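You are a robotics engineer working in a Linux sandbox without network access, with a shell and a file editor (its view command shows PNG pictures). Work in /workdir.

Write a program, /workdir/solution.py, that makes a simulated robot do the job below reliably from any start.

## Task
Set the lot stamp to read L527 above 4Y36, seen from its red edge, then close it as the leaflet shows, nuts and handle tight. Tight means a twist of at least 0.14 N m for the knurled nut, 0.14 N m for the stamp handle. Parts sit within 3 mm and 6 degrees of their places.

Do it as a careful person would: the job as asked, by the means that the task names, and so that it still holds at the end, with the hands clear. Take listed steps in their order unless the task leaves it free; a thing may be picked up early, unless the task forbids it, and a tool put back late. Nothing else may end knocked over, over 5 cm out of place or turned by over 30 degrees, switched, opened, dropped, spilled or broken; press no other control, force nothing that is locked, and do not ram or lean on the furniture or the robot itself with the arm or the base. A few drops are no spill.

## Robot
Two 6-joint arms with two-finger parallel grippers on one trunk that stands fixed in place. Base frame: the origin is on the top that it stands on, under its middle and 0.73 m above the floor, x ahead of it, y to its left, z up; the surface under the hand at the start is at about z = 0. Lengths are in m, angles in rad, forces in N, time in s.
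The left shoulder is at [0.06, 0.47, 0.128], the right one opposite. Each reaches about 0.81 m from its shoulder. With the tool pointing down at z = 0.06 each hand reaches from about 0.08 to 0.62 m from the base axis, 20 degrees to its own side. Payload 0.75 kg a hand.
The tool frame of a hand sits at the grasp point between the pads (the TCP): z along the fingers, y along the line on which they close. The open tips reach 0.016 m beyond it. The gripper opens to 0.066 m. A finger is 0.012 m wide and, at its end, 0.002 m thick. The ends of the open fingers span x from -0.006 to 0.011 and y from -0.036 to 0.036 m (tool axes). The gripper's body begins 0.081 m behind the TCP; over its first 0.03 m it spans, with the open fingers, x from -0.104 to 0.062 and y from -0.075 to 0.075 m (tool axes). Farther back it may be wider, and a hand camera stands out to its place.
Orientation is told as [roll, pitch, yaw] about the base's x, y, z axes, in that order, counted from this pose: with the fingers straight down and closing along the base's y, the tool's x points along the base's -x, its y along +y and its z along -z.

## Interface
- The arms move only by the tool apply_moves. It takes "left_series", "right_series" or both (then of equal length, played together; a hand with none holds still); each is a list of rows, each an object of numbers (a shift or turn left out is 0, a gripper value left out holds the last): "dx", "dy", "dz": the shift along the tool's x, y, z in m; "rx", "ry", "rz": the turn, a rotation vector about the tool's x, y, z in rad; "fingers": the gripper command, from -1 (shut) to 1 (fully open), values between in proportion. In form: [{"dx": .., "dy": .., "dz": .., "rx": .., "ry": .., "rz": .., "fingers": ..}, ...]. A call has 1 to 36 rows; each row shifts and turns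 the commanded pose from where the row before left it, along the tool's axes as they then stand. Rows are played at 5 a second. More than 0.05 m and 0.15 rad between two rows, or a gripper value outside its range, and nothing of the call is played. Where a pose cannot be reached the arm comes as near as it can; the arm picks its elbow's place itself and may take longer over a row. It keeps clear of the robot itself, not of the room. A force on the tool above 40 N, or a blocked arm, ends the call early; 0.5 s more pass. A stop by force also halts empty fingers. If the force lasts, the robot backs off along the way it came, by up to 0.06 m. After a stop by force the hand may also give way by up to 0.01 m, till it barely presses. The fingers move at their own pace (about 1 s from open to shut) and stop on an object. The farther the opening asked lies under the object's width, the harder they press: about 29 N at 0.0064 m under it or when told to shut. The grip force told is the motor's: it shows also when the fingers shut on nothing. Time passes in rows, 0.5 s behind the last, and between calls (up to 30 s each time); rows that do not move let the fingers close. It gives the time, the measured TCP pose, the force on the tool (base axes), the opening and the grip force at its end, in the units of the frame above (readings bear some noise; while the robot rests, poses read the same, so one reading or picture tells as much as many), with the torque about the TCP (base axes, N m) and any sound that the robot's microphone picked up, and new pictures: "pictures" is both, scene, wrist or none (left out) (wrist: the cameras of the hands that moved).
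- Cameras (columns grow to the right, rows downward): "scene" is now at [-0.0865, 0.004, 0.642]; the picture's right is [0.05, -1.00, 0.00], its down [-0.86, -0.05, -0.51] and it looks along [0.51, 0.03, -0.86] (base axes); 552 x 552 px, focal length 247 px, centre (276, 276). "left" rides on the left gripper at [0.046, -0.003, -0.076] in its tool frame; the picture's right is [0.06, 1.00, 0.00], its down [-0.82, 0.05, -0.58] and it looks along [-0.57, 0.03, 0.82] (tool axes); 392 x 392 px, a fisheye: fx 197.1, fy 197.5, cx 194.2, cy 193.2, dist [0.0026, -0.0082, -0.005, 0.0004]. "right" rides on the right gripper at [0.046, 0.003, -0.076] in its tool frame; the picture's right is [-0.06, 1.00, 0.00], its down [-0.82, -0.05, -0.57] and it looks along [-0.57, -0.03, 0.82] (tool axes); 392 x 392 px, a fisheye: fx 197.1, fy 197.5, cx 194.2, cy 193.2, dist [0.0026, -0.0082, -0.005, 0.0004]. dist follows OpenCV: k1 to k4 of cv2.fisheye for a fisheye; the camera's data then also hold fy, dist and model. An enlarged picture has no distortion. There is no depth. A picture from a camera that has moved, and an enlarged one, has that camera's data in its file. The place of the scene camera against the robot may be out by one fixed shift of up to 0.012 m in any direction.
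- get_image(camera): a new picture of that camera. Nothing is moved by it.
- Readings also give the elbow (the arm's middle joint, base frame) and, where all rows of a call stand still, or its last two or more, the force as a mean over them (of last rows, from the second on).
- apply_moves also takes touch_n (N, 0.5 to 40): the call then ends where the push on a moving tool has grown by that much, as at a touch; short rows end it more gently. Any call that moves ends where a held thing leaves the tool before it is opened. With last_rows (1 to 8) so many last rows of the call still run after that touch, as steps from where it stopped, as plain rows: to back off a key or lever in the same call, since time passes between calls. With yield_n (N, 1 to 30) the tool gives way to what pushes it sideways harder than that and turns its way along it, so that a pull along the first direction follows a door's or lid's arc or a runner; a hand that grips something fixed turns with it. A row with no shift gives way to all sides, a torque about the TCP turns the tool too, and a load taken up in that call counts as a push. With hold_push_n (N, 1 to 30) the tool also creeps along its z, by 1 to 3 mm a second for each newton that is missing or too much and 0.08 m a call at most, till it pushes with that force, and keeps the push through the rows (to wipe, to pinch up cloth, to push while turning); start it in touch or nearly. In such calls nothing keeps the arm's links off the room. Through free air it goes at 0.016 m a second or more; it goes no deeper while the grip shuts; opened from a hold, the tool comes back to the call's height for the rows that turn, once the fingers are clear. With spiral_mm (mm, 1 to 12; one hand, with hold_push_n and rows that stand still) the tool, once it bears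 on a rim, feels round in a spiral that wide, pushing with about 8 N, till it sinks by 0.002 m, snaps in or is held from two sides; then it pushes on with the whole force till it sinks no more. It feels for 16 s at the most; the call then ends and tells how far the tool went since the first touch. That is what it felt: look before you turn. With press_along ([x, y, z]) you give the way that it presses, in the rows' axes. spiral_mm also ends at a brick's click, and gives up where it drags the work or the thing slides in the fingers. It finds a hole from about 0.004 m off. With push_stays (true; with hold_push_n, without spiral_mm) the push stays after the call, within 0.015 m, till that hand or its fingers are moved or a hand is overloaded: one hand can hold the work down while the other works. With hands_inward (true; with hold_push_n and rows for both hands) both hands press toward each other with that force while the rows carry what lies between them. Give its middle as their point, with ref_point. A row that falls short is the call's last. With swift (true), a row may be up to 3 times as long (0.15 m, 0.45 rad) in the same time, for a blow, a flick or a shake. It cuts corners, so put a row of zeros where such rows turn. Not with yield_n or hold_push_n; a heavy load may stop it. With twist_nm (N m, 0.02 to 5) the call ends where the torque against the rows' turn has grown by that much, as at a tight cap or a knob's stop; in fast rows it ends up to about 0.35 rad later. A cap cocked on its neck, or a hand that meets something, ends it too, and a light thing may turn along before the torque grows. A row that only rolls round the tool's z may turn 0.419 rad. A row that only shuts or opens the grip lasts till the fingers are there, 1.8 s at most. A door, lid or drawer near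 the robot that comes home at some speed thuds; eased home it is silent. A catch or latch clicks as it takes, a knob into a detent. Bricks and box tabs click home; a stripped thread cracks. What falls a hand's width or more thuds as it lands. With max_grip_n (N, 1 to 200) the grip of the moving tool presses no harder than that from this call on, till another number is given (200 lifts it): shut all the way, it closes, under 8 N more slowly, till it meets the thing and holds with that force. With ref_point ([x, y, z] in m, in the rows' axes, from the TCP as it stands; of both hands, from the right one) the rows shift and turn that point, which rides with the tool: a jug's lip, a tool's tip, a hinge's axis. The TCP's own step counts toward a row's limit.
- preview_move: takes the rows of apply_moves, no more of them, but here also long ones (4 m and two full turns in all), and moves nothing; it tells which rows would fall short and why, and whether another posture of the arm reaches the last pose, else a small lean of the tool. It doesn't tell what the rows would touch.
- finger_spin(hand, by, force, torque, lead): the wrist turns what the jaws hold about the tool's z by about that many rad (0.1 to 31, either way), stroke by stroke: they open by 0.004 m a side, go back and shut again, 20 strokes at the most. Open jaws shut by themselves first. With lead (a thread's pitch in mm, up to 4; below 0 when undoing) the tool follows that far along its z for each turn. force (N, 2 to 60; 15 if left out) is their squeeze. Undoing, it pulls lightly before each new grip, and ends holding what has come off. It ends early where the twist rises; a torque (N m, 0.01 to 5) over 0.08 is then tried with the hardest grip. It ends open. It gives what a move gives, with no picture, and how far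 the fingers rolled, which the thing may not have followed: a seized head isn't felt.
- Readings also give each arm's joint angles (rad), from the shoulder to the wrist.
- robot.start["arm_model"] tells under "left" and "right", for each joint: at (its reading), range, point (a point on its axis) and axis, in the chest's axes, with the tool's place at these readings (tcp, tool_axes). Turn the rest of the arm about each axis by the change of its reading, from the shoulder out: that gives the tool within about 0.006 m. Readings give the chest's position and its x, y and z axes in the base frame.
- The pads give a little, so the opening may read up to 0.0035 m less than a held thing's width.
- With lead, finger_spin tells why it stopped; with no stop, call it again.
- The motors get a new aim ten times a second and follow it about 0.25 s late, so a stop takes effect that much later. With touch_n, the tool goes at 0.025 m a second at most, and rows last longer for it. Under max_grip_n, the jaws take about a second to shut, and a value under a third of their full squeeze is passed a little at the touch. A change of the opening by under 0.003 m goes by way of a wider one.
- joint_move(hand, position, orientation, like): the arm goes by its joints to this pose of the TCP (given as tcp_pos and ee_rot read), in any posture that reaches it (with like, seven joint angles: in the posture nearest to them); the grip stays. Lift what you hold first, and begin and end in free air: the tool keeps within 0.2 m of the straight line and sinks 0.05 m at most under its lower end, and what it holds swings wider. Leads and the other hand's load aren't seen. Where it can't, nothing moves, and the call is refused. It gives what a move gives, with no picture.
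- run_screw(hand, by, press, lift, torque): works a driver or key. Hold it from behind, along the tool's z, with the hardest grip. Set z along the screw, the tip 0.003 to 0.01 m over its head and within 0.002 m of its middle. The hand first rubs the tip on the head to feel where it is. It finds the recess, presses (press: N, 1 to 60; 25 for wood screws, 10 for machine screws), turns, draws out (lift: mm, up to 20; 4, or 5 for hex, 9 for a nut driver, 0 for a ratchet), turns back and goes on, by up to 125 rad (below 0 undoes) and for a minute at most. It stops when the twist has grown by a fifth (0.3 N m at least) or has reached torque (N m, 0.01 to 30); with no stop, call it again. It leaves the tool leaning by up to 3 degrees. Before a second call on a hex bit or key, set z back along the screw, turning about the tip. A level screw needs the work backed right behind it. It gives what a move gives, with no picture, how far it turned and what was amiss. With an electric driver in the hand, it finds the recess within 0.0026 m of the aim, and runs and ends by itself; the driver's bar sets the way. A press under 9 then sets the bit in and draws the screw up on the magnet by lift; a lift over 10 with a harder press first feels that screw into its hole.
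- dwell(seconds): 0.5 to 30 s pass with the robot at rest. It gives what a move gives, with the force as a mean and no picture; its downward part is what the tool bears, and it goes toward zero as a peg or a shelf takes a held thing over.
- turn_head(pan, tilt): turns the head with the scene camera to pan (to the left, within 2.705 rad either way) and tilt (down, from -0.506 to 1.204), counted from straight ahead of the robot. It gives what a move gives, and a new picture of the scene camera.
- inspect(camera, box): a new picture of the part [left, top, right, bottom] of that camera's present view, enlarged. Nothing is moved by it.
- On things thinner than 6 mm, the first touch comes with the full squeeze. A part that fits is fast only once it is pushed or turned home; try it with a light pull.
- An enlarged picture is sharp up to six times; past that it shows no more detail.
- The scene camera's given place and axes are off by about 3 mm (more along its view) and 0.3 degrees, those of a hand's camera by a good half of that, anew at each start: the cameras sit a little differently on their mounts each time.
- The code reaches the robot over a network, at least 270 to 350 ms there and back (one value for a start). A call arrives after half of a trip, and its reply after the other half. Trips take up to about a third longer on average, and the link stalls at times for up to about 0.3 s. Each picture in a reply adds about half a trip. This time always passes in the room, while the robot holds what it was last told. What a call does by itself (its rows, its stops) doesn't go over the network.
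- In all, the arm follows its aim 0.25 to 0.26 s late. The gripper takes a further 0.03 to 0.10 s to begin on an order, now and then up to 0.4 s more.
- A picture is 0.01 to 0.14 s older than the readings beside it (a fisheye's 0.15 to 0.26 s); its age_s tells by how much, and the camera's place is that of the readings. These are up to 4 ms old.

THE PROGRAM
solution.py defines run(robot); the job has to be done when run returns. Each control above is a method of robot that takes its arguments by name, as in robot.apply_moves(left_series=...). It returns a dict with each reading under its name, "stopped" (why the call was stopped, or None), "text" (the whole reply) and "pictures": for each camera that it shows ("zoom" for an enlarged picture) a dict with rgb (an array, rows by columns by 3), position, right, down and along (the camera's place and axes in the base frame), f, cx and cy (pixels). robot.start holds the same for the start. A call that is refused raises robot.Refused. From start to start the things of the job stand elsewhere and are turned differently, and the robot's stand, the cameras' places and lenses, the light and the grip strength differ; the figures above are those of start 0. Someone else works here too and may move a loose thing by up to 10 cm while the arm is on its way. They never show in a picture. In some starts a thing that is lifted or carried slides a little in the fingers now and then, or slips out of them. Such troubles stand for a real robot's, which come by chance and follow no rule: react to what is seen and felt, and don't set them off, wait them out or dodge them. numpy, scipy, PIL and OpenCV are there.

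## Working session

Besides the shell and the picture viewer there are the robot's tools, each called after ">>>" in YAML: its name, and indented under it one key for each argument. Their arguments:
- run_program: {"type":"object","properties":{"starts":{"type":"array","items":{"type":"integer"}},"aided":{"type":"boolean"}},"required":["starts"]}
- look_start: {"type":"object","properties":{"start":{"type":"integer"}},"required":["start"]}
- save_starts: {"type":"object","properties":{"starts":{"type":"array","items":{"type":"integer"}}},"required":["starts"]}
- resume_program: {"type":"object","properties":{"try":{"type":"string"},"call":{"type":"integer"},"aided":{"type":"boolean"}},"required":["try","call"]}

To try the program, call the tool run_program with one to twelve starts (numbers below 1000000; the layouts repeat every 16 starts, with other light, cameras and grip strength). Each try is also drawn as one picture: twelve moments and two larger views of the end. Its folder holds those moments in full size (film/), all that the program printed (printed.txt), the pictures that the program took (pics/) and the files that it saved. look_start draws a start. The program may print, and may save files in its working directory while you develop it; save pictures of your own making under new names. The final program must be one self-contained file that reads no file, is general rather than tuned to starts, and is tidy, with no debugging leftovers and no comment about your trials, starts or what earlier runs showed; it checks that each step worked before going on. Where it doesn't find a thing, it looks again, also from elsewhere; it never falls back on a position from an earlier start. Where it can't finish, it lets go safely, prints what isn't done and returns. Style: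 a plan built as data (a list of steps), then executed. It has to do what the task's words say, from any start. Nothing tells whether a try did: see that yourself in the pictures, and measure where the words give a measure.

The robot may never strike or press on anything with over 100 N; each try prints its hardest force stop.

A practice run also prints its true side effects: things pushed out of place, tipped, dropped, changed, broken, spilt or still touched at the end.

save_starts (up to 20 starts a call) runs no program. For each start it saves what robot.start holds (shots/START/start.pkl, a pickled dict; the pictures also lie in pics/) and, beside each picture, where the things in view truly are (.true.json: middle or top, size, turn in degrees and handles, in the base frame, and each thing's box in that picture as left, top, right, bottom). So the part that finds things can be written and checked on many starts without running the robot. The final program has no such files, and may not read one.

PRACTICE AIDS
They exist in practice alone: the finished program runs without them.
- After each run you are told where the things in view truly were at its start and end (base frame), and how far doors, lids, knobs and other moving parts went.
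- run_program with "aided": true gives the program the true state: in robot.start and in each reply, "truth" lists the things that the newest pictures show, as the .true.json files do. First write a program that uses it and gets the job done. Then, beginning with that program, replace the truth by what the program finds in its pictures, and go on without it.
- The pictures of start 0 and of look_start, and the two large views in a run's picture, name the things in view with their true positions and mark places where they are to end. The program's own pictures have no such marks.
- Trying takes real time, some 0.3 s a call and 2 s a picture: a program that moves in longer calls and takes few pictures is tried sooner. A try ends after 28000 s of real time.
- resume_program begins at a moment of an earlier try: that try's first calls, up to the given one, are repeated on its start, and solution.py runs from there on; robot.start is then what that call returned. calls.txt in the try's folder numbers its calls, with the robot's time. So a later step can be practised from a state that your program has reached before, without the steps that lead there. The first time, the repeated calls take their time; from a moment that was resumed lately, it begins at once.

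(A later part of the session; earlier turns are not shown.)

```bash
cd /workdir; cat src/a_geom.py src/b_shapes.py src/c_view.py
```

```text
import collections
import contextlib
import functools
import itertools

import cv2
import numpy as np
from scipy import ndimage
from scipy.optimize import least_squares
from scipy.spatial import cKDTree
from scipy.spatial.transform import Rotation

MM = 0.001
DEG = np.pi / 180
X, Y, Z = np.eye(3)


# ---------------------------------------------------------------- poses

def pose(position=(0, 0, 0), axes=None):
    T = np.eye(4)
    T[:3, 3] = position
    if axes is not None:
        T[:3, :3] = axes
    return T


def rot(vector):
    return cv2.Rodrigues(np.asarray(vector, float))[0]


def rotvec(axes):
    return Rotation.from_matrix(axes[:3, :3]).as_rotvec()


def inv(T):
    return pose(-T[:3, :3].T @ T[:3, 3], T[:3, :3].T)


def carry(T, points):
    return np.asarray(points) @ T[:3, :3].T + T[:3, 3]


def norm(vector):
    return np.linalg.norm(vector, axis=-1)


def unit(vector):
    return vector / np.maximum(norm(vector), 1e-12)[..., None]


def wrap(angle):
    return (angle + np.pi) % (2 * np.pi) - np.pi


def nudged(T, change):
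    """T shifted and turned about its own origin by a six-vector in the outer axes."""
    return pose(T[:3, 3] + change[:3], rot(change[3:]) @ T[:3, :3])


def gap(T, start):
    """The six-vector that nudges start into T."""
    return np.r_[T[:3, 3] - start[:3, 3], rotvec(T[:3, :3] @ start[:3, :3].T)]


def raised(T, height):
    return pose(height * Z) @ T


def yaw_of(T):
    return np.arctan2(T[1, 0], T[0, 0])


def flat(position, yaw):
    return pose(position, rot(yaw * Z))


def angle_between(a, b):
    return np.arctan2(norm(np.cross(a, b)), a @ b)


def swing(a, b):
    """The shortest turn that takes direction a to direction b."""
    return rot(unit(np.cross(a, b)) * angle_between(a, b))


# ---------------------------------------------------------------- shapes of the parts

class Shape:
    """A rigid body of boxes, box-shaped cuts and turned profiles, given in millimetres."""

    RAY = np.r_[0.3, 0.7, 1.2, 2, 3, 4, np.arange(5.5, 30, 2), np.arange(31, 75, 4)] * MM

    def __init__(self, boxes=(), cuts=(), turned=(), bores=(), spacing=2.0):
        self.spacing = spacing * MM
        self.boxes = [np.array(b, float) * MM for b in boxes]
        self.cuts = [np.array(b, float) * MM for b in cuts]
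        self.turned = [(np.array(at, float) * MM, np.array(rz, float) * MM) for at, rz in turned]
        edges = [edge for box in self.boxes + self.cuts for edge in self.box_edges(box)]
        edges += [self.ring(at, r, z) for at, profile in self.turned for r, z in profile]
        edges += [self.ring(np.array(at) * MM, r * MM, z * MM) for at, r, z in bores]
        self.points, self.tangents = (np.concatenate(part) for part in zip(*edges))
        self.low, self.high = self.points.min(0), self.points.max(0)
        self.middle = (self.low + self.high) / 2
        self.corners = np.array(list(itertools.product(*zip(self.low, self.high))))

    def line(self, a, b):
        count = max(1, round(norm(b - a) / self.spacing))
        share = (np.arange(count)[:, None] + 0.5) / count
        return a + share * (b - a), np.tile(unit(b - a), (count, 1))

    def ring(self, at, radius, z):
        count = max(12, round(2 * np.pi * radius / self.spacing))
        angle = np.arange(count)[:, None] * 2 * np.pi / count
        return (np.r_[at, z] + radius * (np.cos(angle) * X + np.sin(angle) * Y),
                np.cos(angle) * Y - np.sin(angle) * X)

    def box_edges(self, box):
        corners = np.array(list(itertools.product(*box.T)))
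        return [self.line(a, b) for a, b in itertools.combinations(corners, 2)
                if np.count_nonzero(a != b) == 1]

    def solid(self, points, margin=-0.02 * MM):
        x, y, z = np.moveaxis(points, -1, 0)

        def within(box, extra):
            (x0, y0, z0), (x1, y1, z1) = box[0] - extra, box[1] + extra
            return (x > x0) & (x < x1) & (y > y0) & (y < y1) & (z > z0) & (z < z1)

        inside = np.zeros(x.shape, bool)
        for box in self.boxes:
            inside |= within(box, margin)
        for cut in self.cuts:
            inside &= ~within(cut, np.array([-margin, -margin, 1]))
        for at, profile in self.turned:
            radius = np.interp(z, profile[:, 1], profile[:, 0])
            inside |= ((np.hypot(x - at[0], y - at[1]) < radius + margin)
                       & (z > profile[0, 1] - margin) & (z < profile[-1, 1] + margin))
        return inside

    def hides(self, points, eye, margin=-0.02 * MM):
        """Whether the body stands between each of some points and the eye."""
        toward = unit(eye - points) + 1e-12
        entry = np.minimum((self.low - MM - points) / toward, (self.high + MM - points) / toward).max(1).clip(0, 1)
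        rays = points[:, None] + (entry[:, None] + self.RAY)[..., None] * toward[:, None]
        near = np.all((rays > self.low - 3 * MM) & (rays < self.high + 3 * MM), axis=-1)
        near[near] = self.solid(rays[near], margin)
        return near.any(1)

    def outline(self, eye):
        """Points and tangents of the edges and rims that show from eye."""
        edges = [(self.points, self.tangents)]
        for at, profile in self.turned:
            toward = eye[:2] - at
            for (r0, z0), (r1, z1) in zip(profile, profile[1:]):
                cosine = (r0 + (r1 - r0) / (z1 - z0) * (eye[2] - z0)) / max(norm(toward), 1e-9)
                for side in (-1, 1) if abs(cosine) < 1 else ():
                    angle = np.arctan2(toward[1], toward[0]) + side * np.arccos(cosine)
                    out = np.cos(angle) * X + np.sin(angle) * Y
                    edges.append(self.line(np.r_[at, z0] + r0 * out, np.r_[at, z1] + r1 * out))
        points, tangents = (np.concatenate(part) for part in zip(*edges))
        shown = ~self.hides(points, eye)
        return points[shown], tangents[shown]

    def distance(self, points):
        """How far points lie outside the body, with cuts and waists taken as filled."""
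        excesses = [np.abs(points - box.mean(0)) - np.ptp(box, axis=0) / 2 for box in self.boxes]
        for at, profile in self.turned:
            bottom, top = profile[[0, -1], 1]
            excesses.append(np.c_[norm(points[:, :2] - at) - profile[:, 0].max(),
                                  np.abs(points[:, 2] - (top + bottom) / 2) - (top - bottom) / 2])
        return np.min([norm(np.maximum(e, 0)) + np.minimum(e.max(1), 0) for e in excesses], axis=0)


class Lines(Shape):
    """Edges that always show, given as chains of corners."""

    def __init__(self, chains, spacing):
        self.spacing = spacing * MM
        edges = [self.line(a, b) for chain in chains for a, b in zip(chain, chain[1:])]
        self.points, self.tangents = (np.concatenate(part) for part in zip(*edges))
        self.middle = self.points.mean(0)

    def outline(self, eye):
        return self.points, self.tangents


class Fingers(Lines):
    """The two fingers at one opening, in the tool's axes: their silhouette and their cross-sections."""

    RIM = np.array([(15.1, 16.2, -15), (9.3, 1.7, 16), (9.3, 0, 16), (-0.8, 0, 16), (-11.4, 2.9, -15)]) * MM
    SECTIONS = np.array([(-81, -25, 25, 6, 33), (-56, -25, 34, 5, 33), (-42, -21, 22, 5, 29),
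                         (16, -0.8, 9.3, 0, 1.7)]) * MM

    def __init__(self, opening):
        self.opening = opening
        super().__init__(self.pair(self.RIM), spacing=2)

    def pair(self, points):
        return [(points + self.opening / 2 * Y) * [1, side, 1] for side in (-1, 1)]

    def skin(self, heights):
        """Points round each finger at the given heights in millimetres."""
        points = []
        for z in np.array(heights) * MM:
            x0, x1, y0, y1 = (np.interp(z, self.SECTIONS[:, 0], side) for side in self.SECTIONS.T[1:])
            points += [(x, y, z) for x in np.linspace(x0, x1, 2 + int((x1 - x0) / 0.009)) for y in (y0, y1)]
        return self.pair(np.array(points))


POCKETS = [(x, y) for y in (22, -22) for x in (-34.5, -11.5, 11.5, 34.5)]
STUDS = [(-62, 0), (62, 0)]
STUD = Shape(turned=[((0, 0), [(3, 0), (3, 12), (2.1, 13)])], spacing=0.8)
FRAME = Shape(boxes=[[(-76, -43, 4), (76, 43, 13)], [(-76, -45.9, 4), (76, -43, 13)]],
              cuts=[[(x - 7.65, y - 9.65, 4), (x + 7.65, y + 9.65, 13)] for x, y in POCKETS],
              turned=[(at, [(3, 13), (3, 46), (2.1, 47)]) for at in STUDS], spacing=3)
TYPE = Shape(boxes=[[(-9, -11, 13), (9, 11, 28)], [(-7, -9, 3), (7, 9, 13)]], spacing=1.6)
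PLATE = Shape(boxes=[[(-76, -40, 1), (76, 40, 6)]], bores=[(at, 3.7, 6) for at in STUDS], spacing=3,
              turned=[((0, 0), [(13, 6), (13, 20)]), ((0, 0), [(4, 20), (4, 31), (3, 32)])])
NUT = Shape(turned=[((0, 0), [(7, 0), (7, 3)]), ((0, 0), [(11, 3), (11, 13)])],
            bores=[((0, 0), 3.3, z) for z in (0, 13)], spacing=1.6)
COLLAR_ON_TOP = Shape(turned=[((0, 0), [(7, 13), (7, 16)])], spacing=1)
HANDLE = Shape(turned=[((0, 0), [(14, 0), (14, 15), (10.5, 25), (19, 34), (19, 49), (11, 58)])], spacing=2.5)
BOARD = Shape(boxes=[[(-145, -135, 0), (145, 135, 8)]], spacing=8)
RAILS = Shape(boxes=[[(x - 16.5, -115, 8), (x + 16.5, 115, 14)] for x in (-85, 0, 85)], spacing=8)
LEAFLET = Shape(boxes=[[(0, -210, 0), (110, 210, 297)]], spacing=50)
LEAFLET_LEAN = pose(axes=rot(27 * DEG * Y))
LEAFLET_FOOT = Lines([carry(LEAFLET_LEAN, [(0, -0.21, 0.08), (0, -0.21, 0), (0, 0.21, 0), (0, 0.21, 0.08)])], spacing=8)
WALL = Shape(boxes=[[(0, -900, 0), (100, 900, 900)], [(-150, -900, 420), (0, 900, 900)]], spacing=500)
MAST = Shape(boxes=[[(-75, -30, 0), (30, 30, 600)]], turned=[((0, 0), [(56, 0), (56, 50)])], spacing=20)
ARM_BASE = Shape(turned=[((0, 0), [(110, 0), (110, 8)]), ((0, 0), [(68, 8), (68, 165)])], spacing=20)
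ARM_FOOT = np.array([(103.5, 20, 6), (103.5, -39, 6), (103.5, -39, 0), (43.5, -99, 0), (-41.5, -99, 0),
                     (-75, -65.5, 0)]) * MM
PALM = Shape(boxes=[[(-22, -72, -108), (25, 72, -81)], [(-22, -24, -108), (62, 24, -78)], [(0, -72, -108), (1, 72, -81)],
                    [(-112, -24, -150), (-22, 24, -94)], [(-28, -38, -225), (35, 38, -108)]], spacing=14)


# ---------------------------------------------------------------- fitting shapes to pictures

def camera_pose(picture):
    axes = np.stack([picture["right"], picture["down"], picture["along"]], axis=1)
    u, _, vt = np.linalg.svd(axes)
    return pose(picture["position"], u @ vt)


def sample(image, pixels):
    """Bilinear values of an image at an array of (column, row) pairs."""
    pixels = np.asarray(pixels, np.float32)
    table = pixels.reshape(-1, pixels.shape[-2], 2)
    values = np.concatenate([cv2.remap(image, table[i:i + 30000], None, cv2.INTER_LINEAR,
                                       borderMode=cv2.BORDER_REPLICATE)
                             for i in range(0, len(table), 30000)])
    return values.reshape(pixels.shape[:-1] + image.shape[2:])


def blurred(image, sigma):
    kernel = cv2.getGaussianKernel(round(8 * sigma + 1) | 1, sigma)
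    return cv2.sepFilter2D(image, cv2.CV_32F, kernel, kernel)


class View:
    """An undistorted picture with its camera's pose, and the pixels that can be trusted."""

    def __init__(self, picture, camera, blur=0.8):
        self.camera = camera
        self.rgb = picture["rgb"]
        self.f = picture["f"]
        self.centre = np.array([picture["cx"], picture["cy"]]) - 0.5
        self.blur = blur
        self.smooth = blurred(self.rgb, blur)
        self.clear = np.zeros(self.rgb.shape[:2], np.uint8)
        self.clear[3:-3, 3:-3] = 1

    @property
    def eye(self):
        return self.camera[:3, 3]

    def project(self, points):
        local = carry(inv(self.camera), points)
        return self.centre + self.f * local[..., :2] / np.maximum(local[..., 2:], 1e-3)

    def ground(self, pixel, z):
        """The point at height z that shows at a pixel."""
        ray = self.camera[:3, :3] @ np.r_[(pixel - self.centre) / self.f, 1]
        return self.eye + ray * (z - self.eye[2]) / min(ray[2], -1e-3)

    def scale(self, point):
        """Pixels to the metre at a point."""
        return self.f / max(carry(inv(self.camera), point)[2], 0.01)

    def shows(self, pixels):
        height, width = self.clear.shape
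        index = np.clip(np.rint(pixels), 0, [width - 1, height - 1]).astype(int)
        return self.clear[index[..., 1], index[..., 0]] > 0

    def blank(self, points, margin):
        """Distrust the pixels within the hull of some points."""
        hull = cv2.convexHull(np.rint(self.project(points)).clip(-3e4, 3e4).astype(np.int32))
        cv2.fillConvexPoly(self.clear, hull, 0)
        cv2.polylines(self.clear, [hull], True, 0, int(2 * margin + 1))

    def colours(self, points):
        return sample(self.smooth, self.project(points))

    def outline(self, shape, T, others=()):
        """A shape's visible edge points in its own axes, with their pixels and edge normals."""
        points, tangents = shape.outline(carry(inv(T), self.eye))
        shown = self.shows(self.project(carry(T, points)))
        for other, where in others:
            back = inv(where)
            shown[shown] = ~other.hides(carry(back @ T, points[shown]), carry(back, self.eye), 0.8 * MM)
        points, tangents = points[shown], tangents[shown]
        pixels = self.project(carry(T, points))
        along = unit(self.project(carry(T, points + 0.1 * MM * tangents)) - pixels)
        return points, pixels, along[:, ::-1] * [-1, 1]

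    def edges_across(self, pixels, normals, reach):
        """Offsets and strengths of the picture's edges along each normal."""
        steps = np.arange(-np.ceil(reach) - 2, np.ceil(reach) + 3)
        line = pixels[:, None] + steps[:, None] * normals[:, None]
        aside = 1.5 * self.blur * normals[:, None, ::-1] * [-1, 1]
        profile = sum(sample(self.smooth, line + k * aside) for k in (-1, 0, 1)) / 3
        slope = norm(profile[:, 2:] - profile[:, :-2])
        before, here, after = slope[:, :-2], slope[:, 1:-1], slope[:, 2:]
        peak = (here > before) & (here >= after) & self.shows(line[:, 2:-2])
        offsets = steps[2:-2] + peak * 0.5 * (after - before) / np.maximum(2 * here - before - after, 1e-6)
        contrast = here * self.blur / (profile[:, 2:-2].mean(-1) + 30)
        return offsets, peak * np.clip((contrast - FAINT_EDGE) / CLEAR_EDGE, 0, 1)


FAINT_EDGE, CLEAR_EDGE = 0.03, 0.10


class Fit:
    """A shape's pose as fitted, what the picture alone tells of it, and how well it matched."""

    def __init__(self, T, information=None, match=0.0, count=0):
        self.pose, self.information, self.match, self.count = T, information, match, count


def uncrowded(pixels, normals, distance):
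    """False for edge points with a second, parallel edge too near to be told apart."""
    pairs = cKDTree(pixels).query_pairs(3 * distance, output_type="ndarray")
    a, b = pairs.T
    across = np.abs(np.sum((pixels[b] - pixels[a]) * normals[a], axis=1))
    parallel = np.abs(np.sum(normals[a] * normals[b], axis=1)) > 0.995
    alone = np.ones(len(pixels), bool)
    alone[pairs[parallel & (across > 0.25 * distance) & (across < distance)].ravel()] = False
    return alone


def refine(view, shape, start, spread, others=(), reach=4.0, prior=None):
    """Pull a shape onto the picture's edges; spread says how far it may be from the prior pose."""
    T, prior = start, start if prior is None else prior
    stiffness = np.diag(np.asarray(spread, float) ** -2.0) if np.ndim(spread) == 1 else np.linalg.inv(spread)
    fine = 0.7 * view.blur
    for width in np.geomspace(max(reach / 2, fine), fine, 4).tolist() + [fine]:
        points, pixels, normals = view.outline(shape, T, others)
        if len(points) < 12:
            return Fit(T)
        offsets, strength = view.edges_across(pixels, normals, 2.5 * width)
        trust = np.where(uncrowded(pixels, normals, 3.5 * view.blur), 1, 0.15)
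        rows = np.arange(len(points))
        for _ in range(4):
            world = carry(T, points)
            now = view.project(world)
            misses = offsets - np.sum((now - pixels) * normals, axis=1)[:, None]
            weights = strength / (1 + (misses / (1.5 * width)) ** 2) ** 2
            best = weights.argmax(1)
            miss, weight = misses[rows, best], weights[rows, best]
            pull = np.stack([np.sum((view.project(world + 1e-5 * axis) - now) * normals, axis=1)
                             for axis in (X, Y, Z)], axis=1) / 1e-5
            jacobian = np.hstack([pull, np.cross(world - T[:3, 3], pull)])
            weighted = jacobian.T * (trust * weight / (2 * width) ** 2)
            information = weighted @ jacobian
            T = nudged(T, np.linalg.solve(information + stiffness, weighted @ miss - stiffness @ gap(T, prior)))
    return Fit(T, information, np.average(weight, weights=trust), len(points))


def sweep(view, shape, poses, reach, others=(), keep=1):
    """The best matches of a shape's outline, each pose being slid up to reach across the picture."""
    middle = carry(poses[0], shape.middle)
    scale = view.scale(middle)
    shrink = min(1.0, 1 / (scale * 0.45 * shape.spacing))
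    slide = int(np.ceil(reach * scale * shrink))
    outlines = [view.outline(shape, T, others)[1:] for T in poses]
    if min(len(pixels) for pixels, _ in outlines) < 12:
        return []
    everything = np.concatenate([pixels for pixels, _ in outlines])
    corner = everything.min(0) - (slide + 2) / shrink
    width, height = (np.ptp(everything, axis=0) * shrink + 2 * slide + 6).astype(int)
    grid = corner + np.stack(np.meshgrid(np.arange(width), np.arange(height)), axis=-1) / shrink
    patch = sum(sample(view.smooth, grid + np.array(o) / shrink) for o in itertools.product((-0.3, 0.3), repeat=2))
    patch = np.log(patch / 4 + 30)
    slopes = np.stack([cv2.Sobel(patch, -1, 1, 0), cv2.Sobel(patch, -1, 0, 1)], axis=-1) / 4
    power = np.sqrt(np.sum(slopes ** 2, axis=(-1, -2))) + 1e-6
    shown = view.shows(grid)
    maps = []
    for angle in np.arange(12) * np.pi / 12:
        agree = (norm(slopes @ np.float32([np.cos(angle), np.sin(angle)])) / power) ** 8
        support = np.where(shown, agree * power ** 2 / (power ** 2 + 0.15 ** 2), np.float32(0.2))
        maps.append(cv2.GaussianBlur(support, (0, 0), 0.6))
    windows = np.lib.stride_tricks.sliding_window_view(np.stack(maps), (2 * slide + 1,) * 2, axis=(1, 2))
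    found = []
    for T, (pixels, normals) in zip(poses, outlines):
        column, row = (np.rint((pixels - corner) * shrink).astype(int) - slide).T
        way = np.rint(np.arctan2(normals[:, 1], normals[:, 0]) * 12 / np.pi).astype(int) % 12
        score = windows[way, row, column].mean(0)
        middle = carry(T, shape.middle)
        for v, u in np.argwhere((score == ndimage.maximum_filter(score, 7)) & (score > 0.85 * score.max())):
            there = view.ground(view.project(middle) + (np.array([u, v]) - slide) / shrink, middle[2])
            found.append((score[v, u], pose(there - middle) @ T))
    return sorted(found, key=lambda entry: -entry[0])[:keep]
```

```bash
cd /workdir; cat src/d_arm.py src/e_bench.py
```

```text
# ---------------------------------------------------------------- the arms

DOWN = np.diag([-1.0, 1.0, -1.0])
FULL_OPENING, MOST_ROWS = 0.066, 36


class Setback(Exception):
    """A step did not go as meant; it can be tried again after a fresh look."""


def pointing(position, yaw, lean=(0, 0, 0)):
    return pose(position, rot(lean) @ rot(yaw * Z) @ DOWN)


def read_pose(position, angles):
    return pose(position, Rotation.from_euler("xyz", angles).as_matrix() @ DOWN)


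class Linkage:
    """The kinematics of one arm, from the model that the robot gives of itself."""

    JOINTS = [0, 1, 3, 4, 5, 6]

    def __init__(self, model, chest):
        self.axes = unit(np.array(model["axis"])[self.JOINTS])
        self.points = np.array(model["point"])[self.JOINTS] + chest
        self.limits = np.array(model["range"])[self.JOINTS]
        self.tool = pose(model["tcp"] + chest, Rotation.from_matrix(np.array(model["tool_axes"]).T).as_matrix())
        self.tool, self.points, self.axes = self.chain(-np.array(model["at"])[self.JOINTS])
        self.shoulder, elbow, wrist = self.points[[1, 2, 4]]
        self.upper, self.fore = elbow - self.shoulder, wrist - elbow
        self.wrist = carry(inv(self.tool), wrist)

    def chain(self, q):
        T, points, axes = np.eye(4), [], []
        for angle, point, axis in zip(q, self.points, self.axes):
            points.append(carry(T, point))
            axes.append(T[:3, :3] @ axis)
            turn = rot(angle * axis)
            T = T @ pose(point - turn @ point, turn)
        return T @ self.tool, np.array(points), np.array(axes)

    def forward(self, q):
        return self.chain(q)[0]

    def jacobian(self, q, point=None):
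        T, points, axes = self.chain(q)
        return np.hstack([np.cross(axes, (T[:3, 3] if point is None else point) - points), axes]).T

    def slack(self, T):
        """How much farther the wrist could be stretched from the shoulder."""
        return norm(self.upper) + norm(self.fore) - norm(carry(T, self.wrist) - self.shoulder)

    def rough(self, T):
        """The elbow-up joint angles for a tool pose, in closed form."""
        x, y, z = carry(T, self.wrist) - self.shoulder
        a, b, span = norm(self.upper), norm(self.fore), norm([x, y, z])
        rise = np.arctan2(z, np.hypot(x, y))
        upper = rise + np.arccos(np.clip((a * a + span * span - b * b) / (2 * a * span), -1, 1))
        fore = rise - np.arccos(np.clip((b * b + span * span - a * a) / (2 * b * span), -1, 1))
        q = np.zeros(6)
        q[0] = np.arctan2(y, x) * np.sign(self.axes[0, 2])
        q[1] = np.arctan2(self.upper[2], self.upper[0]) - upper
        q[2] = np.arctan2(self.fore[2], self.fore[0]) - fore - q[1]
        along = unit(self.fore)
        basis = np.stack([along, Y, np.cross(along, Y)], axis=1)
        arm = rot(q[0] * self.axes[0]) @ rot((q[1] + q[2]) * Y)
        hand = basis.T @ arm.T @ T[:3, :3] @ self.tool[:3, :3].T @ basis
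        q[3] = np.arctan2(hand[1, 0], -hand[2, 0]) * np.sign(self.axes[3] @ along)
        q[4] = np.arccos(np.clip(hand[0, 0], -1, 1))
        q[5] = np.arctan2(hand[0, 1], hand[0, 2]) * np.sign(self.axes[5] @ along)
        return q

    def inverse(self, T):
        q = self.rough(T)
        for _ in range(2):
            jacobian = self.jacobian(q)
            q += np.linalg.solve(jacobian.T @ jacobian + 1e-5 * np.eye(6), jacobian.T @ gap(T, self.forward(q)))
        return q


class Arm:
    """One arm with its camera. Poses are true ones: the readings mended by the calibration."""

    SAG = np.array([0, 50.5, 23, 30, 25, 0]) * 1e-3           # of each joint, for a metre of lever
    FRICTION = np.array([2.4, 4.9, 7, 2.2, 3.3, 3.1]) * 1e-3  # by how much it trails its command,
    DRAG = np.array([0, 0.63, 0, 0, 0, 0])                    # and by which share of its sag more
    burden = 0                                                # the sag that a load adds

    def __init__(self, robot, name):
        self.robot, self.name = robot, name
        start = robot.start
        self.links = Linkage(start["arm_model"][name], np.array(start["chest position"]))
        self.mirror = np.array([1, np.sign(self.links.shoulder[1]), 1])
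        self.offsets = np.zeros(6)
        self.take(start)
        self.command = self.reading
        self.lens = start["pictures"][name]
        self.read_mount = self.seen_mount = self.mount = inv(self.reading) @ camera_pose(self.lens)
        self.mount_doubt = 1.5 * MM

    def take(self, reply):
        def value(key):
            return np.array(reply[f"{self.name}_{key}"])

        self.reply = reply
        self.reading = read_pose(value("tcp_pos"), value("ee_rot"))
        self.opening, self.twist = float(value("gripper_width")), -value("wrist_torque") @ self.reading[:3, 2]
        self.q = self.links.inverse(self.reading)

    @property
    def tool(self):
        return self.links.forward(self.q + self.offsets)

    def joints_for(self, T):
        return self.links.inverse(T) - self.offsets

    def lead(self, q, direction):
        """By how much the joints' command has to lead them, as they go in some direction."""
        lever = -self.links.jacobian(q, carry(self.links.forward(q), self.links.wrist / 2))[2]
        sag = (self.SAG + self.burden) * lever
        return direction * (self.FRICTION + self.DRAG * sag) - sag

    def base_room(self, q):
        """How much farther the hand keeps from the arm's own base than the robot demands."""
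        T = self.links.forward(q)
        outward = (T[:3, 3] - self.links.shoulder) * [1, 1, 0]
        lean = -np.arcsin(T[:3, 2] @ unit(outward))
        return norm(outward) - np.interp(abs(q[5]), [0, 0.5, 1], [0.14, 0.168, 0.178]) + 0.045 * lean

    def reaches(self, T, margin=1.0):
        q = self.links.rough(T) - self.offsets
        low, high = self.links.limits.T
        close_in = norm((T[:3, 3] - self.links.shoulder)[:2]) < 0.25
        ahead, aside, _ = carry(T, self.links.wrist) * self.mirror
        round_mast = ahead < 0.06 and aside < 0.1
        return (self.links.slack(T) > 0.012 * margin and abs(q[3]) < 2.2 and q[4] > 0.25 and not round_mast
                and np.all((q > low + 0.1 * margin) & (q < high - 0.1 * margin))
                and (not close_in or min(map(self.base_room, (q, q + self.offsets))) > 0.012 * (margin - 0.2)))

    def send(self, commands, opening=None, rest=0):
        """Play commanded poses as rows, which the robot takes to four decimals, then rest for some rows."""
        rows, aims = [], [self.command]
        for target in commands:
            start, way = aims[-1], gap(target, aims[-1])
            count = int(max(norm(way[:3]) / 0.048, norm(way[3:]) / 0.145)) + 1
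            for i in range(count):
                row = gap(inv(aims[-1]) @ nudged(start, way * (i + 1) / count), np.eye(4)).round(4)
                rows.append(dict(zip(("dx", "dy", "dz", "rx", "ry", "rz"), row.tolist())))
                aims.append(aims[-1] @ nudged(np.eye(4), row))
        rows += [{} for _ in range(rest)]
        if opening is not None:
            rows[0]["fingers"] = float(np.clip(2 * opening / FULL_OPENING - 1, -1, 1))
        for i in range(0, len(rows), MOST_ROWS):
            self.take(self.robot.apply_moves(**{f"{self.name}_series": rows[i:i + MOST_ROWS]}))
            self.command = aims[:i + MOST_ROWS + 1][-1]
            trouble = self.trouble()
            if trouble:
                self.relax()
                raise Setback(f"the {self.name} arm {trouble}")

    def trouble(self):
        lag = gap(self.command, self.reading)
        if self.reply["stopped"]:
            return str(self.reply["stopped"])
        if "out of reach" in self.reply["text"] or norm(lag[:3]) > 0.07 or norm(lag[3:]) > 0.5:
            return "fell short of its aim"
        return None

    def anchor(self, T):
        """Set the commanded pose outright; rows only count from it, and so let it drift."""
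        position, angles = T[:3, 3].round(4), Rotation.from_matrix(T[:3, :3] @ DOWN).as_euler("xyz").round(3)
        with contextlib.suppress(self.robot.Refused):
            self.take(self.robot.joint_move(hand=self.name, position=position.tolist(), orientation=angles.tolist(),
                                            like=list(map(float, self.reply[f"{self.name}_joint angles"]))))
            self.command = self.reading if self.reply["stopped"] else read_pose(position, angles)

    def relax(self):
        """Have the arm hold itself where it is, whatever its command was."""
        self.command = self.reading
        self.anchor(self.links.forward(self.q + self.lead(self.q, 0)))

    def drive(self, postures, rest=1, opening=None):
        """Follow joint postures; a joint that need not move is left to its friction."""
        last, direction, commands = self.q, np.zeros(6), []
        for q in postures:
            moving = np.abs(q - last) > 0.6e-3
            direction, last = np.where(moving, np.sign(q - last), direction), np.where(moving, q, last)
            commands.append(self.links.forward(last + self.lead(q, direction)))
        self.send(commands, opening, rest)

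    def line(self, target, step=0.015, start=None):
        start = self.tool if start is None else start
        way = gap(target, start)
        count = int(max(norm(way[:3]) / step, norm(way[3:]) / 0.1)) + 1
        shares = np.r_[0.15, np.arange(1, count + 1)] / count
        return [nudged(start, way * share) for share in shares]

    def follow(self, poses, **options):
        self.drive([self.joints_for(T) for T in poses], **options)

    def go(self, target, step=0.015, **options):
        self.follow(self.line(target, step), **options)

    def settle(self, target, within=0.8 * MM, tries=3):
        for _ in range(tries):
            miss = gap(target, self.tool)
            if norm(miss[:2]) < within and abs(miss[2]) < 1.5 * within and norm(miss[3:]) < 0.7 * DEG:
                break
            self.follow([target])

    def trim(self, point, miss):
        """Shift a point of the tool a little sideways, and turn it, with the fine wrist joints alone."""
        change, level = np.zeros(6), [0, 1, 5]
        change[3:] = np.linalg.solve(self.links.jacobian(self.q + self.offsets, point)[level, 3:], miss[level])
        before = self.q
        for share in (0.8, 1.8, 3):                # a joint may stick
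            self.drive([before + share * change], rest=0)
            if np.abs(self.q - before)[3:].max() > 1.2e-3:
                break

    def set_fingers(self, opening):
        self.send([], opening=opening, rest=2)

    def zoom(self, points, margin=8):
        """An enlarged picture of this hand's camera that frames the given points."""
        local = carry(inv(self.tool @ self.mount), points)
        off_axis = np.minimum(np.arctan2(norm(local[:, :2]), local[:, 2]), 52 * DEG)
        pixels = [self.lens["cx"], self.lens["cy"]] + self.lens["f"] * unit(local[:, :2]) * off_axis[:, None]
        size = len(self.lens["rgb"])
        half = np.clip(np.ptp(pixels, axis=0).max() / 2 + margin, size / 10, 0.31 * size)
        middle = np.clip((pixels.min(0) + pixels.max(0)) / 2, 0.07 * size + half, 0.93 * size - half)
        box = [int(v) for v in np.r_[middle - half, middle + half]]
        return self.robot.inspect(camera=self.name, box=box)["pictures"]["zoom"]

    def look(self, points, grain=0):
        """A view of some points without the fingers, blurred till detail of the size of grain is gone."""
        picture = self.zoom(points)
        camera = self.tool @ self.mount
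        scale = picture["f"] / norm(points.mean(0) - camera[:3, 3])
        view = View(picture, camera, blur=max(1.0 if picture["f"] < 700 else 1.3, grain * scale))
        for finger in Fingers(self.opening).skin([16, -42]) + Fingers(self.opening).skin([-42, -50, -56, -65]):
            view.blank(carry(self.tool, finger), 3 + 0.004 * view.f)
        return view

    def find_fingers(self):
        """Tell from the fingers' silhouette where the camera sits on its mount."""
        fingers = Fingers(self.opening)
        view = View(self.zoom(carry(self.tool, fingers.points)), self.read_mount, blur=1.0)
        view.smooth = np.minimum(view.smooth, 110)
        spread = [2 * MM] * 3 + [1e-4] * 3
        starts = [pose(np.array(shift) * MM) for shift in itertools.product((-2, 2), repeat=3)]
        fit = max((refine(view, fingers, T, spread, reach=0.03 * view.f, prior=np.eye(4)) for T in starts),
                  key=lambda fit: fit.match)
        if fit.match > 0.6:
            self.seen_mount = self.mount = inv(fit.pose) @ self.read_mount
            self.mount_doubt = 0.3 * MM
        return fit.match > 0.6

    def viewing(self, point, distance, yaw, lean, ahead):
        """The tool pose from which the camera has a point at that distance, ahead of straight below it."""
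        T = pointing([0, 0, 0], yaw, lean)
        return pose(point - carry(T, self.mount[:3, 3] + distance * rot(-ahead * Y) @ Z)) @ T

    def bearing(self, point):
        x, y = point[:2] - self.links.shoulder[:2]
        return np.arctan2(y, x)

    def calibrate(self, sightings, prior, spread):
        """Find the joints' offsets and the camera's place from fits of one thing at rest; gives its pose."""
        doubt = np.r_[np.array([2, 2, 2, 3, 3, 4]) * DEG, [self.mount_doubt] * 3, [0.2 * DEG] * 3, spread]
        floor = np.diag([0.25 * MM] * 3 + [0.12 * DEG] * 3) ** 2
        seen = [(q, inv(camera) @ fit.pose,
                 np.linalg.cholesky(np.linalg.inv(np.linalg.inv(fit.information) + floor)).T)
                for q, camera, fit in sightings]

        def unpack(x):
            x = x * doubt
            return x[:6], nudged(np.eye(4), x[6:12]) @ self.seen_mount, nudged(prior, x[12:])

        def misses(x):
            offsets, mount, T = unpack(x)
            return np.concatenate([x] + [weight @ gap(self.links.forward(q + offsets) @ mount @ local, T)
                                         for q, local, weight in seen])

        result = least_squares(misses, np.zeros(18), loss="soft_l1", f_scale=3, max_nfev=15)
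        self.offsets, self.mount, T = unpack(result.x)
        return T, np.sqrt(np.mean(result.fun[18:] ** 2))


# ---------------------------------------------------------------- the things on the bench

PAD, PAD_GIVE = np.array([3.8, 0, 11]) * MM, 1.2 * MM
UPRIGHT, ANY_WAY = (0, 0, 0), range(0, 360, 30)


class Kind:
    """A sort of part: its shape, how it can rest, where it is held, and how it goes into the stamp."""

    def __init__(self, name, shape, rests, bulk, width=(), hold=(), ways=(), turns=(0,),
                 play=(1, 3, 1), lead_in=0, thread=0, pitch=0, burden=0, yellow=0):
        self.name, self.shape = name, shape
        self.bulk = bulk                           # the share of its height at which most of it shows
        self.width = np.array(width) * MM          # across its x and y, where it is held
        self.hold = np.array(hold) * MM            # the point that goes between the fingers
        self.turns = np.array(turns) * DEG         # the turns that leave it looking the same
        self.play = play                           # by how many degrees it may turn in the fingers
        self.lead_in = lead_in * MM                # how high over its seat it first meets the stamp
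        self.thread = thread * MM                  # how high over its seat it has to be turned from
        self.pitch = pitch * MM / (2 * np.pi)      # how far it sinks for each radian
        self.burden = burden                       # the sag that it adds to the arm's joints
        self.yellow = yellow                       # the least ratio of green to blue in its colour
        self.round = len(turns) > 2
        points = shape.points[::3]
        self.skin = np.r_[points, points[points[:, 2] < shape.low[2] + 1e-6] * [1, 1, 0]]
        self.rests = [(self.laid(rot(np.array(tilt) * DEG)), np.array(yaws) * DEG) for tilt, yaws in rests]
        self.grips = np.array([self.grip(way * DEG, lean * DEG) for way in ways for lean in range(0, 360, 15)])

    def named(self, sign):
        return f"{self.name} {sign}" if sign else self.name

    def laid(self, axes):
        """The pose with these axes in which the part touches the ground."""
        return pose(-(self.skin @ axes[2]).min() * Z, axes)

    def grip(self, way, lean):
        """The part's pose in the tool's axes, for fingers that close in some direction and lean about it."""
        across = rot(way * Z) @ X
        along = rot(lean * across) @ -Z
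        axes = np.stack([np.cross(across, along), across, along], axis=1)
        from_below = along[2] > 0.3
        return inv(pose(self.hold - 3 * MM * from_below * Z - axes @ PAD, axes))

    def span(self, grip):
        """The part's width between the fingers."""
        return self.width[np.abs(grip[..., 1, :2]).argmax(-1)]


FRAMES = Kind("frame", FRAME, [(UPRIGHT, range(0, 180, 3))], bulk=0.3)
TYPES = Kind("type", TYPE, [(UPRIGHT, range(0, 180, 10)), ((90, 0, 0), range(0, 360, 10)),
                            ((0, 90, 0), range(0, 360, 10)), ((180, 0, 0), range(0, 180, 10))],
             bulk=0.65, width=(18, 22), hold=(0, 0, 21.5), ways=(0, 90, 180, 270), play=(0.4, 0.5, 0.4), lead_in=12.5)
PLATES = Kind("back plate", PLATE, [(UPRIGHT, range(0, 180, 3))], bulk=0.2, width=(26, 26),
              hold=(0, 0, 14), ways=ANY_WAY, turns=(0, 180), play=(1, 3, 4), lead_in=18.5, burden=0.009)
NUTS = Kind("nut", NUT, [(UPRIGHT, [0]), ((0, 90, 0), range(0, 360, 12)), ((180, 0, 0), [0])], bulk=0.5,
            width=(22, 22), hold=(0, 0, 8), ways=ANY_WAY, turns=ANY_WAY, lead_in=12.5, thread=6, pitch=1, yellow=1.6)
HANDLES = Kind("handle", HANDLE, [(UPRIGHT, [0]), ((0, 82, 0), range(0, 360, 10))], bulk=0.55, width=(38, 38),
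               hold=(0, 0, 41), ways=ANY_WAY, turns=ANY_WAY, lead_in=11.5, thread=5, pitch=1.25, yellow=1.25)


class Place(collections.namedtuple("Place", "kind position sign", defaults=[None])):
    """Where a part belongs, in millimetres along the frame's axes."""

    def __str__(self):
        return self.kind.named(self.sign)

    def poses(self, frame):
        return [frame.pose @ flat(np.array(self.position) * MM, turn) for turn in self.kind.turns]

    def nearest(self, frame, T):
        return min(self.poses(frame), key=lambda seat: norm(gap(seat, T)[3:]))


def tilt_of(T):
    return angle_between(T[:3, 2], Z)


class Thing:
    """A part as last seen."""

    def __init__(self, kind, T, match=0.0, sign=None, legibility=0.0):
        self.kind, self.shape, self.sign = kind, kind.shape, sign
        self.match, self.legibility = match, legibility
        self.seen_by = None                        # the hand whose camera has last had a look at it
        self.seat = None                           # once it is fitted, its pose in the frame's axes
        self.thread_left = kind.thread
        self.place(T)

    def __str__(self):
        return self.kind.named(self.sign)

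    def sureness(self):
        return self.match + self.legibility

    def place(self, T):
        """Note a new pose; a round thing that lies is given the one with its y axis level."""
        if self.kind.round and 40 * DEG < tilt_of(T) < 140 * DEG:
            level = unit(np.cross(Z, T[:3, 2]))
            T = pose(T[:3, 3], np.stack([np.cross(level, T[:3, 2]), level, T[:3, 2]], axis=1))
        self.pose = T

    @property
    def middle(self):
        return carry(self.pose, self.shape.middle)

    @property
    def bottom(self):
        return carry(self.pose, self.kind.skin)[:, 2].min()


class Bench:
    """All that is known to stand on the bench."""

    def __init__(self):
        self.things, self.boards, self.fixtures, self.robot_parts = [], [], [], [(MAST, np.eye(4))]
        self.frame = None
        self.blanks = []                           # where a hand has looked for a thing in vain
        self.hunches = {}                          # of each kind, things of which the head saw only the colour

    def bodies(self, skip=()):
        return [(thing.shape, thing.pose) for thing in self.things if thing not in skip]

    def bodies_near(self, point, skip=(), reach=0.17):
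        return [(shape, T) for shape, T in self.bodies(skip) if norm(T[:3, 3] - point) < reach]

    @property
    def stamp(self):
        return [thing for thing in self.things if thing.seat is not None]

    @property
    def loose(self):
        return [thing for thing in self.things if thing.seat is None]

    @property
    def cover(self):
        """The part of the stamp that shows best from above."""
        return next((thing for thing in self.stamp if thing.kind is PLATES), self.frame)

    def note(self, thing):
        """Take note of a loose thing, and forget any other that was thought to be in its place."""
        self.things = self.stamp + [other for other in self.loose if norm(other.middle - thing.middle) > 0.012] + [thing]

    def move_stamp(self, part, T):
        """Note where the stamp stands, from the pose of one of its parts."""
        T = T @ inv(part.seat)
        for thing in self.stamp:
            thing.pose = T @ thing.seat

    def shift(self, by):
        """Move all that only the head has seen."""
        self.boards, self.fixtures = ([(shape, pose(by) @ T) for shape, T in bodies]
                                      for bodies in (self.boards, self.fixtures))
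        for thing in self.loose:
            thing.pose = pose(by) @ thing.pose

    def room(self, points, skip=(), most=0.04):
        """How far each point lies from everything that stands on the bench, up to most."""
        room = np.full(len(points), most)
        fixed = [body for body in self.boards + self.fixtures + self.robot_parts if body[0] not in skip]
        for shape, T in self.bodies(skip) + fixed:
            corners = carry(T, shape.corners)
            near = np.all((points > corners.min(0) - most) & (points < corners.max(0) + most), axis=1)
            if near.any():
                room[near] = np.minimum(room[near], shape.distance(carry(inv(T), points[near])))
        return room

    def floor_at(self, point, skip=()):
        """The height of whatever a thing at this place would rest on."""
        column = np.c_[np.tile(point[:2], (41, 1)), np.arange(41) * MM]
        return column[self.room(column, skip) < 0.5 * MM, 2].max(initial=0)

    def height_near(self, points, skip=(), reach=0.14):
        """The top of the tallest loose thing that stands, or may have been moved, under some points."""
        return max([0.04] + [carry(T, shape.corners)[:, 2].max() for shape, T in self.bodies(skip)
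                             if norm(points[:, :2] - T[:2, 3]).min() < reach + shape.high[0]])
```

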